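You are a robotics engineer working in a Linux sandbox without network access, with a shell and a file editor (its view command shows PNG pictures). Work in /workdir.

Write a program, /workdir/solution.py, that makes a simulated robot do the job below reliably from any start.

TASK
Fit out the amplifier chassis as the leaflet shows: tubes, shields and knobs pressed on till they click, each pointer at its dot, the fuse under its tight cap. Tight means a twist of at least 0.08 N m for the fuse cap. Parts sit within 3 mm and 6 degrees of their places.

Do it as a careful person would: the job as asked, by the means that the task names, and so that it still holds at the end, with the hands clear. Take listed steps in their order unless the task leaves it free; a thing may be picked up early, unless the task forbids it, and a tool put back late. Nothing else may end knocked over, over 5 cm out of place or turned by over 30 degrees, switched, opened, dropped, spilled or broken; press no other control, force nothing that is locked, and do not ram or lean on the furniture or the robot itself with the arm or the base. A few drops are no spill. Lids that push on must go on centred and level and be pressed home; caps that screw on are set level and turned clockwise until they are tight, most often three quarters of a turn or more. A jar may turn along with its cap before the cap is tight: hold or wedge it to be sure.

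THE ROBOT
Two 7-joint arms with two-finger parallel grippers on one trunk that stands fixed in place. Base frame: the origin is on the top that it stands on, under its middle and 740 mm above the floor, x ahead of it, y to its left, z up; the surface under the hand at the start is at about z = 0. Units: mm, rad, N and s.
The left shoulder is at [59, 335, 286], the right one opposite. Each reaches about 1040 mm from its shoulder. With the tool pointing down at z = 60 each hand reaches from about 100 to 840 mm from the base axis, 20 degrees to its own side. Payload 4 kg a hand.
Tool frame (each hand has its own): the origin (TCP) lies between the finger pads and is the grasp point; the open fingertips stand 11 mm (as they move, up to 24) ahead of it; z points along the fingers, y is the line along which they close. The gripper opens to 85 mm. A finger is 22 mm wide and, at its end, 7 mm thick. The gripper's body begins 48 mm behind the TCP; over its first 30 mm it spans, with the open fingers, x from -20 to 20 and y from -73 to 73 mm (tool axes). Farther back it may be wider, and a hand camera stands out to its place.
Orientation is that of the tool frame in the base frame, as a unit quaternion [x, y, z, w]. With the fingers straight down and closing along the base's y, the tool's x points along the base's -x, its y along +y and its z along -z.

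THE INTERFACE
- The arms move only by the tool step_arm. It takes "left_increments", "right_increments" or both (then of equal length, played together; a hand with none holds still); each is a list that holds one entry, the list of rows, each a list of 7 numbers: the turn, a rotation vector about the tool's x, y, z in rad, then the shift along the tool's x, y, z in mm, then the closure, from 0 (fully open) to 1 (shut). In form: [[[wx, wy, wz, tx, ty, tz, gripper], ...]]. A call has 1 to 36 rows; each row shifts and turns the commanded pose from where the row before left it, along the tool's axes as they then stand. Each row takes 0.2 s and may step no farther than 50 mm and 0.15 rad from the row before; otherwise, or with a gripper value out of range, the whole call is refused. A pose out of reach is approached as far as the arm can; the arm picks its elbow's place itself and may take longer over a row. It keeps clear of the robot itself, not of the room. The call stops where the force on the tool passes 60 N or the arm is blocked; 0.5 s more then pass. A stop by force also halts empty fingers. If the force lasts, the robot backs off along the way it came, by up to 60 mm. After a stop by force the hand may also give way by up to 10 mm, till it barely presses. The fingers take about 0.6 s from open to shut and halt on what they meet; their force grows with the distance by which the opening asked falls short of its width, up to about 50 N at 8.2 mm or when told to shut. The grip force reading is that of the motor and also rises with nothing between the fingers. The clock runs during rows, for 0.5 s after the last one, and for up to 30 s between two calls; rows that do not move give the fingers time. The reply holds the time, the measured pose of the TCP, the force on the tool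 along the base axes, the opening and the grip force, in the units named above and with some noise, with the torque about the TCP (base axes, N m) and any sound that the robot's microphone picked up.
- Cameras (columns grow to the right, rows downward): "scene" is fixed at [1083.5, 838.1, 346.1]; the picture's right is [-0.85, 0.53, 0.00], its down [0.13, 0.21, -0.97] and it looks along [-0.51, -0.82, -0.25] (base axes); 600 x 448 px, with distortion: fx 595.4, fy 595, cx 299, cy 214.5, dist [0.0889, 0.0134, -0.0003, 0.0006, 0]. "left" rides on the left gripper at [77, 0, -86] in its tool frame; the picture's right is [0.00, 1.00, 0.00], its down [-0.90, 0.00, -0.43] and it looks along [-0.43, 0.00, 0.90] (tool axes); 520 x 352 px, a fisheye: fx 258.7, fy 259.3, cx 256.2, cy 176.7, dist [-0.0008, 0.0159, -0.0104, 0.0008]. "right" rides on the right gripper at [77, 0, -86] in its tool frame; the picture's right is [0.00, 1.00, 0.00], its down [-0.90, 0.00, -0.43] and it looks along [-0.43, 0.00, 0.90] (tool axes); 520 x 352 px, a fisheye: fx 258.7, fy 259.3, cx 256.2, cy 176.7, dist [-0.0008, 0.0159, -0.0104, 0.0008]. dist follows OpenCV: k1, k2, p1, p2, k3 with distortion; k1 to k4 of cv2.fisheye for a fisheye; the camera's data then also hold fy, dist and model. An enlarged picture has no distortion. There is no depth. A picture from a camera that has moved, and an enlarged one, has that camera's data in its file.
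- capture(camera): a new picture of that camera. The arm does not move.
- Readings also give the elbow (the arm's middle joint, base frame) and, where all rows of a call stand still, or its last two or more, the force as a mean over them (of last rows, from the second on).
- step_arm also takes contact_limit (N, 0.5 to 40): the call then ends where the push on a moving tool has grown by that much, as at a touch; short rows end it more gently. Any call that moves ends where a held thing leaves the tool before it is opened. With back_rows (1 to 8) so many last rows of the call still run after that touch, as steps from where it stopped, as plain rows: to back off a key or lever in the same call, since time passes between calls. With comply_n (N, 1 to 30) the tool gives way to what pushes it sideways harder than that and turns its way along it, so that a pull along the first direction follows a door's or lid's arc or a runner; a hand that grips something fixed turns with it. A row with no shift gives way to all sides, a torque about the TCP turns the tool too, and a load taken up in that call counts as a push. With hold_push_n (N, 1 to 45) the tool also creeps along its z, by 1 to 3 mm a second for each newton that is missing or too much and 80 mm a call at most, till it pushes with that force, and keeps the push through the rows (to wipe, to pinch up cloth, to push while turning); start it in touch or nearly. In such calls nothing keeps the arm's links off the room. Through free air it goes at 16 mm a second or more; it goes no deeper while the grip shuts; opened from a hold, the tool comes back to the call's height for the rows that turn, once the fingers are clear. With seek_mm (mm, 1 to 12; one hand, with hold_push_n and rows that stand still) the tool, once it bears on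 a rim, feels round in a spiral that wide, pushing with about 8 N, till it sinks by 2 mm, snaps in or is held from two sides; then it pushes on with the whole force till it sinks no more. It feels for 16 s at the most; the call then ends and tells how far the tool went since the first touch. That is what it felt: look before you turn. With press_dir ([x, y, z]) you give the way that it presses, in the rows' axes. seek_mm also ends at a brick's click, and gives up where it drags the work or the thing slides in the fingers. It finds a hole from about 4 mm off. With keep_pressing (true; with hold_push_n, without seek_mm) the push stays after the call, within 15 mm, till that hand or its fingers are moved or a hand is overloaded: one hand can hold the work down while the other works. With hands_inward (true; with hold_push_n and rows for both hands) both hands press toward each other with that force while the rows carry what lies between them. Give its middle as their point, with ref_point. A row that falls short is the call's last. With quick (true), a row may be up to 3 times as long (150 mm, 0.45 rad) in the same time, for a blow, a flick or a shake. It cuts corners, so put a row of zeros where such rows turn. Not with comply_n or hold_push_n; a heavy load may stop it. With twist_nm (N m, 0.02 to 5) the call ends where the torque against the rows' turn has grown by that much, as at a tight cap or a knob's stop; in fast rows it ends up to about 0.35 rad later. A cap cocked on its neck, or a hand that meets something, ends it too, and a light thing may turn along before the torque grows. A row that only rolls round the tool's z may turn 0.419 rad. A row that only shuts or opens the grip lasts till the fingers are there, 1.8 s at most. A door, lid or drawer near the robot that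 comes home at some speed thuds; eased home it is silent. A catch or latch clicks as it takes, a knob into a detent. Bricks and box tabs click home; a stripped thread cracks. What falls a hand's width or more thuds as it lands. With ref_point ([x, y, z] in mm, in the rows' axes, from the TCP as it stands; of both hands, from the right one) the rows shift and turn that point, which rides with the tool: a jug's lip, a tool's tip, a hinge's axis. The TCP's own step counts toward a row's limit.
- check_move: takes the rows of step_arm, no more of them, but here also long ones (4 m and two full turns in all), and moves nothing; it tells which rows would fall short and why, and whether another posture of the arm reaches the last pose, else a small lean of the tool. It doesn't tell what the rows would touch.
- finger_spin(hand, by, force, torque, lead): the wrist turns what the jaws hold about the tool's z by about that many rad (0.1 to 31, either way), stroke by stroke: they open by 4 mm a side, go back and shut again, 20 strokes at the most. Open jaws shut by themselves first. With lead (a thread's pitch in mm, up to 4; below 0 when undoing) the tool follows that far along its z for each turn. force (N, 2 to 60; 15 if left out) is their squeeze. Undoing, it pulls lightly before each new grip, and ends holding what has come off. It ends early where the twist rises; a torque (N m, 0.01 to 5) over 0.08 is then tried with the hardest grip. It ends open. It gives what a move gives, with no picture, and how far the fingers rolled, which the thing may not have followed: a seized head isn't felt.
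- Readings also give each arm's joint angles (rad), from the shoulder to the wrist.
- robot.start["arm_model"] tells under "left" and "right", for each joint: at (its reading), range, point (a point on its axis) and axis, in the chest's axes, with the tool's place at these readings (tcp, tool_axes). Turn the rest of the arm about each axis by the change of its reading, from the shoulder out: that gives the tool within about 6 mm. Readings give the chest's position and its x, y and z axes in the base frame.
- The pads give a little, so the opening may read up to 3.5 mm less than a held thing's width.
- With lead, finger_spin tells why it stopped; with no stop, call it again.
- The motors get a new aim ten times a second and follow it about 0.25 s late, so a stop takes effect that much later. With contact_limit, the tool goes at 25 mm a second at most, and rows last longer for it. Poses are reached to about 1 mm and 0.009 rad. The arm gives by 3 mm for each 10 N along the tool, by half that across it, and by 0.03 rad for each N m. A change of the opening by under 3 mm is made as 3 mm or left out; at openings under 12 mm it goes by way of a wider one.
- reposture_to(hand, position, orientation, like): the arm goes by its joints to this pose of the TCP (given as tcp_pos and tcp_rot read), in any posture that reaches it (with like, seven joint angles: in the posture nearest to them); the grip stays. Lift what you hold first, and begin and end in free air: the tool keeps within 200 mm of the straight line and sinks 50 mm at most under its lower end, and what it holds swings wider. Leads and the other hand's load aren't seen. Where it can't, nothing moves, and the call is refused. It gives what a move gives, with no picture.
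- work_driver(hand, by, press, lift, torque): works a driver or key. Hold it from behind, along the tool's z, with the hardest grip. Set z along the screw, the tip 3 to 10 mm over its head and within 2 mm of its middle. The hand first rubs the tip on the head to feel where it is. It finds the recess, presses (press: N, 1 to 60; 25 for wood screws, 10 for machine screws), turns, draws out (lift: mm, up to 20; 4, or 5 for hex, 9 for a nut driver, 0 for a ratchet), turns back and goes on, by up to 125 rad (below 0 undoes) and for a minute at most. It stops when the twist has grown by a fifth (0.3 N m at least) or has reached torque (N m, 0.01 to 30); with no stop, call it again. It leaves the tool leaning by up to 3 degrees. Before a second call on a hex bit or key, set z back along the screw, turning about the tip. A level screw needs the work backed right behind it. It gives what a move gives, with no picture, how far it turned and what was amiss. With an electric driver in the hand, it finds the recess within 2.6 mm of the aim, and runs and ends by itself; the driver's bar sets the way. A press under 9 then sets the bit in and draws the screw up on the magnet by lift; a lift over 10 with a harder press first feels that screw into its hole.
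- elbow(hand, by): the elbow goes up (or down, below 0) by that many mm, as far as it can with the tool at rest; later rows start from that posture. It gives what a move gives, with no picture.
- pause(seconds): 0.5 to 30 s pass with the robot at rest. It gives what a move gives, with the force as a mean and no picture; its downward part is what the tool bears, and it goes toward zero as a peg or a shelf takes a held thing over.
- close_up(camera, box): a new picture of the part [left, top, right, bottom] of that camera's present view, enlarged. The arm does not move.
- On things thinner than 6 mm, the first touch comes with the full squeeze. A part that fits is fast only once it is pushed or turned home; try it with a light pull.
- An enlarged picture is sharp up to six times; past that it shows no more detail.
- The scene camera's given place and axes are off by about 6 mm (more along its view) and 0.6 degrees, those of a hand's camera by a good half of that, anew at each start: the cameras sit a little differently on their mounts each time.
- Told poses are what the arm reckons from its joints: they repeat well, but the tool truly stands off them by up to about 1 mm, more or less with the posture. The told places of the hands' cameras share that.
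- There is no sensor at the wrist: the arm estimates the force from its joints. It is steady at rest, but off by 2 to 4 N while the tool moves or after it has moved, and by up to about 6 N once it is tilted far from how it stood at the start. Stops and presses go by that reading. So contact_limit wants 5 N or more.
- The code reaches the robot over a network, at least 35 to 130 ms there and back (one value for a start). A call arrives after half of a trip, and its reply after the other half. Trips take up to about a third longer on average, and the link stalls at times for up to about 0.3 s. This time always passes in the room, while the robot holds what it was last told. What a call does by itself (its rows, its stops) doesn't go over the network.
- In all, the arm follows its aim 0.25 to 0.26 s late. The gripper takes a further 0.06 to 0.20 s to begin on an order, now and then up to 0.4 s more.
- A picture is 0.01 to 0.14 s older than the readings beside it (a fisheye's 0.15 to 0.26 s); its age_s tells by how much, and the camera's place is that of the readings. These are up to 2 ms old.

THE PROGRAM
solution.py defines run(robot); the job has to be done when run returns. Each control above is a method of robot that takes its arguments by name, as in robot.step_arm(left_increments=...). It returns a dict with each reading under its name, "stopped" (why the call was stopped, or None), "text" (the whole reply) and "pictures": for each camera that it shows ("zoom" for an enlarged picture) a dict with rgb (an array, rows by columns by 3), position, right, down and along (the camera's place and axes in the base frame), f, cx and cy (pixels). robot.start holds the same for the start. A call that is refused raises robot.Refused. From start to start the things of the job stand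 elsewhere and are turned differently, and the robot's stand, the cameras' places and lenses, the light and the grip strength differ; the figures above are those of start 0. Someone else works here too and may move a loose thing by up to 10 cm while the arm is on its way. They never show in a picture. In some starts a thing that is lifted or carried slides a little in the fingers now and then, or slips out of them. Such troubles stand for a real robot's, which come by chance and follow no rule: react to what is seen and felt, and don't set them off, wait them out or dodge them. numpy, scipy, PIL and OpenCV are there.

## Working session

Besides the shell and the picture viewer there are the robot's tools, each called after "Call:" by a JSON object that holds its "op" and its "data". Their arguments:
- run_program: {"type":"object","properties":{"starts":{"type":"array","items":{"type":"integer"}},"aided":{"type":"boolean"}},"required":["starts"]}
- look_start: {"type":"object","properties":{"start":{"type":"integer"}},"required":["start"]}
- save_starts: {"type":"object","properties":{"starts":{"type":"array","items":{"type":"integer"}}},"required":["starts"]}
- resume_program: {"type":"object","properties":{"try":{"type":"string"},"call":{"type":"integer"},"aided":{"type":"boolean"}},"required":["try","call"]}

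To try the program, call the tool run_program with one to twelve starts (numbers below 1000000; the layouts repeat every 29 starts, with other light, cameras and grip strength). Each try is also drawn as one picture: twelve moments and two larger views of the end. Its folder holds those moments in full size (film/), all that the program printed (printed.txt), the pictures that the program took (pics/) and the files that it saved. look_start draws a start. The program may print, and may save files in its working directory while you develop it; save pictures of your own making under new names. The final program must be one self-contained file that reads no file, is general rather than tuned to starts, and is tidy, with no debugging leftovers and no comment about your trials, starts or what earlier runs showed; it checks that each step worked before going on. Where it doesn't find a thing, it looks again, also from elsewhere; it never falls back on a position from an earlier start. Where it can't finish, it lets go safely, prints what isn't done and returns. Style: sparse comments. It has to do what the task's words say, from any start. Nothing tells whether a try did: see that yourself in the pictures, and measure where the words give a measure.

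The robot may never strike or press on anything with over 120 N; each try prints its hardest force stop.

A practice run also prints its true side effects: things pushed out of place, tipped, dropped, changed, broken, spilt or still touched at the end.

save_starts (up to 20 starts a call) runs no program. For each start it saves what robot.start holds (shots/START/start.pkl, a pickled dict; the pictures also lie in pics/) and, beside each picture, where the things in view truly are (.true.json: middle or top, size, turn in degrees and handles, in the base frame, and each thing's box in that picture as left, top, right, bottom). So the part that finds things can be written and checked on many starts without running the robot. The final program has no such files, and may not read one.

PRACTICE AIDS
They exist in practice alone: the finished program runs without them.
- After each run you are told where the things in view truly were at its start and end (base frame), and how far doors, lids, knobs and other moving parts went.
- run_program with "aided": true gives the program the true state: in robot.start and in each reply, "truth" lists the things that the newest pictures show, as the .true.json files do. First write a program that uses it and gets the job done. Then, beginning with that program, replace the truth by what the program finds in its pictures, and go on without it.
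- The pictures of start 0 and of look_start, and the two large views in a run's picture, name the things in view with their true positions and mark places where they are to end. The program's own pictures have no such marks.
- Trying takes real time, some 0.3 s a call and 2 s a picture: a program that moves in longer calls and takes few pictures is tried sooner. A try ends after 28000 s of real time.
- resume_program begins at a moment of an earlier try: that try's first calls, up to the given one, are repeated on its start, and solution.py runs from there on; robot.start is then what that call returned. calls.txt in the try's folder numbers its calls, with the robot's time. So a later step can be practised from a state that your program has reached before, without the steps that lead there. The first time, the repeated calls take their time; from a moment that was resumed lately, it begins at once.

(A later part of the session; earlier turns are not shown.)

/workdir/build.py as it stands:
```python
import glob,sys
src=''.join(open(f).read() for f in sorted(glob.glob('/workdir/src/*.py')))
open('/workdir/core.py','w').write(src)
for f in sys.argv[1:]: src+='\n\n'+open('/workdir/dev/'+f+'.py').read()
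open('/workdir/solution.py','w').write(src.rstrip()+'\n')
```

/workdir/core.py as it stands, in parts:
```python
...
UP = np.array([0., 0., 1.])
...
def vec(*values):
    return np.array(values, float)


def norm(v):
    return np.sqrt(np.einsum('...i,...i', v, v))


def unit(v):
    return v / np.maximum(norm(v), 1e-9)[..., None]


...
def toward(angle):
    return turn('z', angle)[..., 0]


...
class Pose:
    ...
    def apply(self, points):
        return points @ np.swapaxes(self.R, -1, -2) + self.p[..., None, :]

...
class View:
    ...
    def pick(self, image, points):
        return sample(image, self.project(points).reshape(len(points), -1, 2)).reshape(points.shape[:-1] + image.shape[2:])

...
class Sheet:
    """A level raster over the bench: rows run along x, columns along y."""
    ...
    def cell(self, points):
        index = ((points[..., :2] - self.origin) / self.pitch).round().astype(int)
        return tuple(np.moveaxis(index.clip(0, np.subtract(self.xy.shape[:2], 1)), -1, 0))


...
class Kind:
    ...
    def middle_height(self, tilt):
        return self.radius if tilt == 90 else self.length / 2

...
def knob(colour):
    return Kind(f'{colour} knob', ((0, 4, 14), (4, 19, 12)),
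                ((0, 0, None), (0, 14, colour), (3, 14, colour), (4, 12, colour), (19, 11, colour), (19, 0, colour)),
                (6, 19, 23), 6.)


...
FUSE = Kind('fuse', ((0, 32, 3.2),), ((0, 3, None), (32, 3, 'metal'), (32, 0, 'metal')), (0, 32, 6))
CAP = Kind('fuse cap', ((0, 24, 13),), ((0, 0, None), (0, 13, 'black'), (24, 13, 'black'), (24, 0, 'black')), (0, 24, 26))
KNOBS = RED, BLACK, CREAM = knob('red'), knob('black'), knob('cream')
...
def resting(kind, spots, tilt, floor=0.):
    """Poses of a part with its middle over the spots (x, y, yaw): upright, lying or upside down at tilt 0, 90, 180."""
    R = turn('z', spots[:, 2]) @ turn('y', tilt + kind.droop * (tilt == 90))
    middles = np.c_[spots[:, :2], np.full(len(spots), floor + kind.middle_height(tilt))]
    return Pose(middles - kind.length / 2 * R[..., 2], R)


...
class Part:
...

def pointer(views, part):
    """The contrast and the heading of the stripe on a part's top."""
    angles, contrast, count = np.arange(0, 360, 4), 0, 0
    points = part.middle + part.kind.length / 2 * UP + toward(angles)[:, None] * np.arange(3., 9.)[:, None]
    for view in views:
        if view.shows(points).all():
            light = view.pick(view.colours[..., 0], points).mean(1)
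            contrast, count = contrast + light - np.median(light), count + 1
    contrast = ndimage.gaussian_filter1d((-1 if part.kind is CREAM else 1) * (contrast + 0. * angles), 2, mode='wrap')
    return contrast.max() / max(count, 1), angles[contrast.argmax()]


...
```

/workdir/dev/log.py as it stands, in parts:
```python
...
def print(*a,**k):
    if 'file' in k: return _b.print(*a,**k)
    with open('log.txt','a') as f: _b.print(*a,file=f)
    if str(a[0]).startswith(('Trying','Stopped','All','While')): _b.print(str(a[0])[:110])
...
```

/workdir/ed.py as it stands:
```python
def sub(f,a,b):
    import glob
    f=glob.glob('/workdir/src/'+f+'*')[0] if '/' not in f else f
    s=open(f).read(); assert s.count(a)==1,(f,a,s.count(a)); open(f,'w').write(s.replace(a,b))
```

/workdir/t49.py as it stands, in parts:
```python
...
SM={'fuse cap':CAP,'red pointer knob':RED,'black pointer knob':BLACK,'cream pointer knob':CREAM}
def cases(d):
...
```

View /workdir/v/m.png

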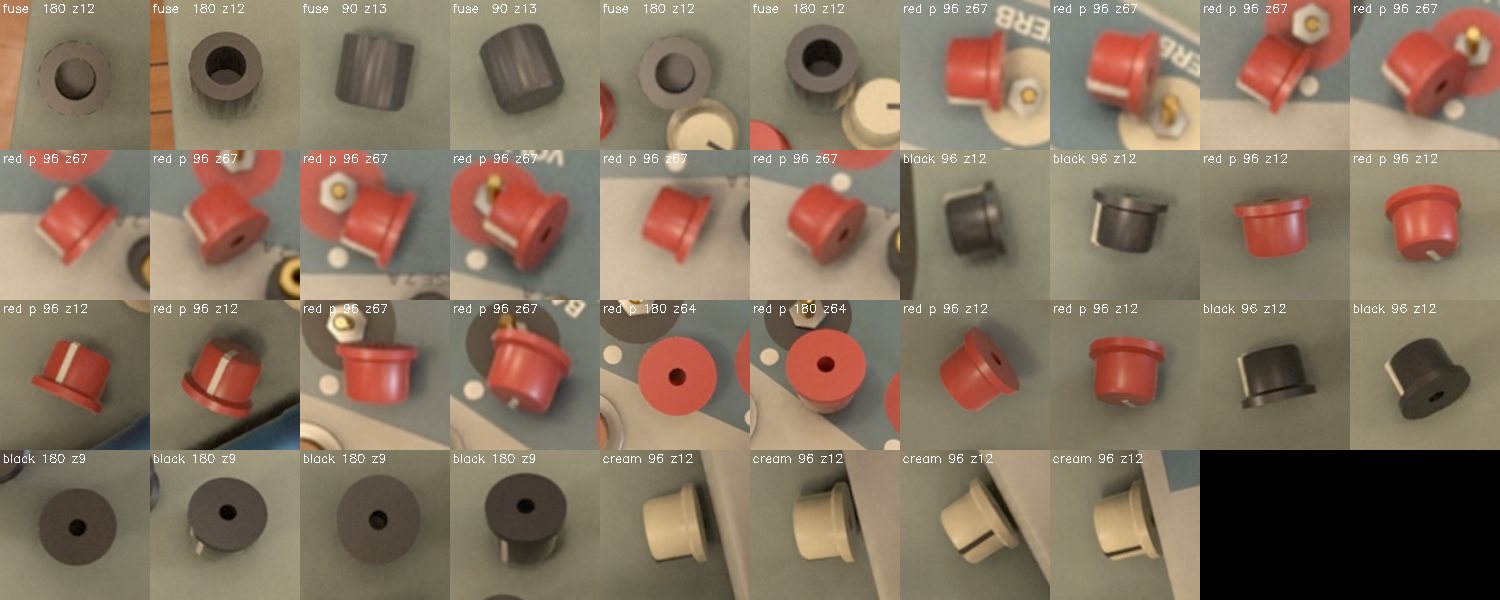

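```bash
cd /workdir && export OMP_NUM_THREADS=1 OPENBLAS_NUM_THREADS=1
python3 - <<'E'
from ed import sub
sub('45',"((0, 0, None), (0, 14, colour), (3, 14, colour), (4, 12, colour), (19, 11, colour), (19, 0, colour))","((0, 3.2, None), (0, 14, colour), (3.5, 14, colour), (4, 11.7, colour), (19, 11, colour), (19, 0, colour))")
sub('45',"((0, 0, None), (0, 13, 'black'), (24, 13, 'black')","((0, 7.5, None), (0, 13, 'black'), (24, 13, 'black')")
sub('45','''def pointer(views, part):''','''def edge_field(image, faint):
    """At each pixel, the doubled direction of its edge as a vector that is 1 long where the edge is clear."""
    dx, dy = np.gradient(cv2.GaussianBlur(image.astype(np.float32), (0, 0), 0.8).reshape(*image.shape[:2], -1), axis=(0, 1))
    field = np.stack([(dx * dx - dy * dy).sum(-1), 2 * (dx * dy).sum(-1)], -1)
    return field / ((dx * dx + dy * dy).sum(-1, keepdims=True) + faint ** 2)


def traced(views, kind, point, tilt, floor):
    """A short part near the point, placed and scored by how well the edges in the views follow its outline."""
    level, yaws = floor + kind.middle_height(tilt), np.arange(0, 360 if tilt == 90 else 1, 6.)
    poses = resting(kind, np.c_[np.tile(point[:2], (len(yaws), 1)), yaws], tilt, floor)
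    rings = poses.apply(np.concatenate([z * UP + r * toward(np.arange(0, 360, 10.)) for z, r, _ in kind.skin]))
    sheet, matches = Sheet(*(point[:2, None] + vec(-34, 34.1)), 0.5), np.zeros((len(yaws), 33, 33))
    for view in views:
        eye, points = view.eye.p, sheet.points(level)
        field = edge_field(view.pick(view.colours, points) * [1, 3, 1.5], 0.022) * view.pick(view.free, points)[..., None]
        flat = eye + (rings - eye) * (level - eye[2]) / (rings[..., 2:] - eye[2]) - point
        for match, pose, ring in zip(matches, poses, (32 * (flat[..., 1::-1] + 26)).astype(np.int32)):
            mask = np.zeros((105, 105), np.uint8)
            for first in range(0, len(ring) - 36, 36):
                cv2.fillConvexPoly(mask, cv2.convexHull(ring[first:first + 72]), 255, cv2.LINE_AA, 4)
            if unit(pose.p - eye) @ pose.z > 0.3:
                cv2.fillConvexPoly(mask, ring[:36], 0, cv2.LINE_AA, 4)
            mask = cv2.erode(mask, np.ones((1, 1), np.uint8))
            outline = edge_field(mask, 90)
            fit = cv2.matchTemplate(field, outline, cv2.TM_CCORR) / norm(outline).sum()
            match += (fit + cv2.dilate(fit, np.ones((3, 3)))) / (2 * len(views))
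    best, *cell = np.unravel_index(matches.argmax(), matches.shape)
    return Part(kind, poses[best] + 0.5 * vec(cell[0] - 16, cell[1] - 16, 0), matches.max())


def pointer(views, part):''')
E
python3 build.py; cat > t50.py <<'E'
from t49 import *
import time
rng=np.random.default_rng(0)
for d in sys.argv[1:]:
    last=[]
    for k,vs in cases(d).items():
        if len(vs)<2 or any(l[0]==k[0] and l[4]==k[4] and norm(vec(*k[1:4])-l[1:4])<6 for l in last): continue
        last.append(k);kind=SM[k[0]];P=vec(*k[1:4]);tilt=90*round(k[4]/90);floor=0 if P[2]<30 else 54
        if '032' in d and tilt==0 and kind in(RED,CREAM): continue
        if '032' not in d and kind in(RED,CREAM): continue
        t=time.time();Q=P+np.r_[rng.uniform(-3,3,2),0]
        F=[traced(vs[:2],c,Q,tl,floor) for c in([CAP,BLACK] if kind in(CAP,BLACK) else [kind]) for tl in(0,90,180)]
        b=max(F,key=lambda p:p.score)
        print(d[-2:],k[0][:5],k[4],floor,' '.join(f'{p.score:.2f}' for p in F),'OK' if b.kind is kind and b.tilt==tilt else 'WRONG',(b.middle-P).round(1),round(time.time()-t,1))
E
python3 t50.py runs/032_start* runs/030_start1[34]
```

```text
t0 fuse  0 0 0.60 0.44 0.39 0.70 0.51 0.46 WRONG [ 1.3  0.1 -2.5] 0.8
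t0 black 0 0 0.42 0.35 0.33 0.69 0.38 0.33 OK [-1.3  1.1  0.5] 0.8
t0 fuse  180 0 0.66 0.44 0.67 0.55 0.39 0.48 OK [-1.6 -0.5  0. ] 0.8
19 fuse  0 0 0.70 0.53 0.46 0.66 0.52 0.54 OK [ 1.1 -0.1  0. ] 0.8
19 black 0 0 0.54 0.39 0.40 0.86 0.48 0.44 OK [0.8 1.6 0.5] 0.8
19 black 0 0 0.57 0.43 0.40 0.81 0.45 0.35 OK [ 0.9 -0.5  0.5] 0.7
19 fuse  90 0 0.57 0.78 0.40 0.49 0.48 0.44 OK [1.1 0.7 0. ] 0.8
19 fuse  180 0 0.63 0.42 0.66 0.54 0.43 0.51 OK [0.9 1.1 0. ] 0.7
19 red p 96 54 0.46 0.84 0.42 OK [1.2 1.2 1. ] 0.4
19 red p 96 54 0.41 0.71 0.46 OK [1.3 1.  1. ] 0.4
19 red p 96 54 0.43 0.79 0.47 OK [0.7 0.7 1. ] 0.4
19 red p 96 54 0.39 0.73 0.39 OK [ 1.  -0.1  1. ] 0.4
19 red p 96 54 0.60 0.89 0.56 OK [1.2 0.3 1. ] 0.4
19 black 96 0 0.49 0.41 0.42 0.47 0.65 0.37 OK [ 3.  -1.6  2. ] 0.8
19 black 0 0 0.64 0.44 0.46 0.86 0.49 0.43 OK [ 1.1 -0.1  0.5] 0.6
24 fuse  0 0 0.64 0.45 0.42 0.67 0.50 0.51 WRONG [ 2.1 -0.7 -2.5] 0.8
24 black 0 0 0.45 0.37 0.38 0.79 0.45 0.41 OK [-0.2 -0.2  0.5] 0.7
24 black 0 0 0.48 0.44 0.38 0.76 0.48 0.46 OK [-0.3  0.9  0.5] 0.8
24 red p 96 0 0.54 0.89 0.43 OK [-1.1 -0.2  2. ] 0.4
24 red p 96 0 0.44 0.87 0.40 OK [ 0.1 -0.4  2. ] 0.4
24 red p 96 54 0.53 0.86 0.46 OK [ 0.4 -0.6  1. ] 0.4
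24 red p 180 54 0.68 0.54 0.95 OK [ 0.1 -0.5 -0.5] 0.4
24 red p 96 0 0.52 0.86 0.41 OK [ 0.3 -0.2  2. ] 0.4
24 black 96 0 0.38 0.40 0.30 0.45 0.65 0.38 OK [-0.6  0.7  2. ] 0.8
24 black 0 0 0.59 0.42 0.43 0.81 0.43 0.37 OK [-0.5 -0.   0.5] 0.8
24 black 180 0 0.61 0.46 0.42 0.63 0.46 0.81 OK [0.2 0.4 0.5] 0.7
24 black 0 0 0.64 0.44 0.45 0.79 0.48 0.36 OK [-0.7 -0.1  0.5] 0.8
24 black 180 0 0.61 0.46 0.46 0.75 0.46 0.78 OK [ 0.  -0.1  0.5] 0.7
24 black 0 54 0.65 0.57 0.50 0.67 0.55 0.49 OK [ 1.2 -1.2 -3.5] 0.8
24 cream 96 0 0.42 0.71 0.33 OK [-0.1 -0.2  2. ] 0.4
24 cream 96 0 0.38 0.63 0.27 OK [-0.1 -0.3  2. ] 0.4
13 black 0 0 0.48 0.45 0.39 0.80 0.52 0.46 OK [-1.  -1.   0.5] 0.7
13 fuse  0 0 0.68 0.52 0.45 0.72 0.54 0.51 WRONG [ 1.3  1.5 -2.5] 0.9
13 black 0 0 0.61 0.43 0.44 0.81 0.46 0.37 OK [-0.3  0.7  0.5] 0.6
14 fuse  0 0 0.65 0.42 0.43 0.73 0.47 0.48 WRONG [ 3.7 -2.4 -2.5] 0.8
14 black 0 0 0.47 0.45 0.40 0.78 0.45 0.45 OK [ 1.3 -1.4  0.5] 0.7
14 black 0 0 0.61 0.41 0.44 0.81 0.44 0.35 OK [ 1.1 -0.8  0.5] 0.6
14 black 0 0 0.61 0.43 0.45 0.80 0.47 0.39 OK [ 2.  -1.4  0.5] 0.6
14 black 0 0 0.59 0.37 0.43 0.82 0.43 0.35 OK [ 1.2 -1.   0.5] 0.7
```

```bash
cd /workdir; ls; wc -l src/*; cat build.py
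```

```text
build.py
core.py
dev
ds
ed.py
errs.pkl
ev.py
fitch.py
kin.py
lib0.py
mapb.py
mont.py
off.py
ortho.py
pics
runs
shots
shown.py
showv.py
solution.py
src
start0
t1.py
t10.py
t11.py
t12.py
t13.py
t14.py
t14l.py
t15.py
t2.py
t20.py
t21.py
t22.py
t23.py
t24.py
t25.py
t26.py
t27.py
t3.py
t30.py
t31.py
t32.py
t33.py
t34.py
t35.py
t36.py
t37.py
t38.py
t39.py
t4.py
t40.py
t41.py
t42.py
t43.py
t44.py
t45.py
t46.py
t47.py
t48.py
t49.py
t5.py
t50.py
t6.py
t7.py
t8.py
t9.py
tab.py
v
  147 src/10_geometry.py
  312 src/20_arm.py
  219 src/30_view.py
   75 src/40_chassis.py
  292 src/45_parts.py
  266 src/50_bench.py
  215 src/60_plan.py
  155 src/70_survey.py
  277 src/80_job.py
 1958 total
import glob,sys
src=''.join(open(f).read() for f in sorted(glob.glob('/workdir/src/*.py')))
open('/workdir/core.py','w').write(src)
for f in sys.argv[1:]: src+='\n\n'+open('/workdir/dev/'+f+'.py').read()
open('/workdir/solution.py','w').write(src.rstrip()+'\n')
```

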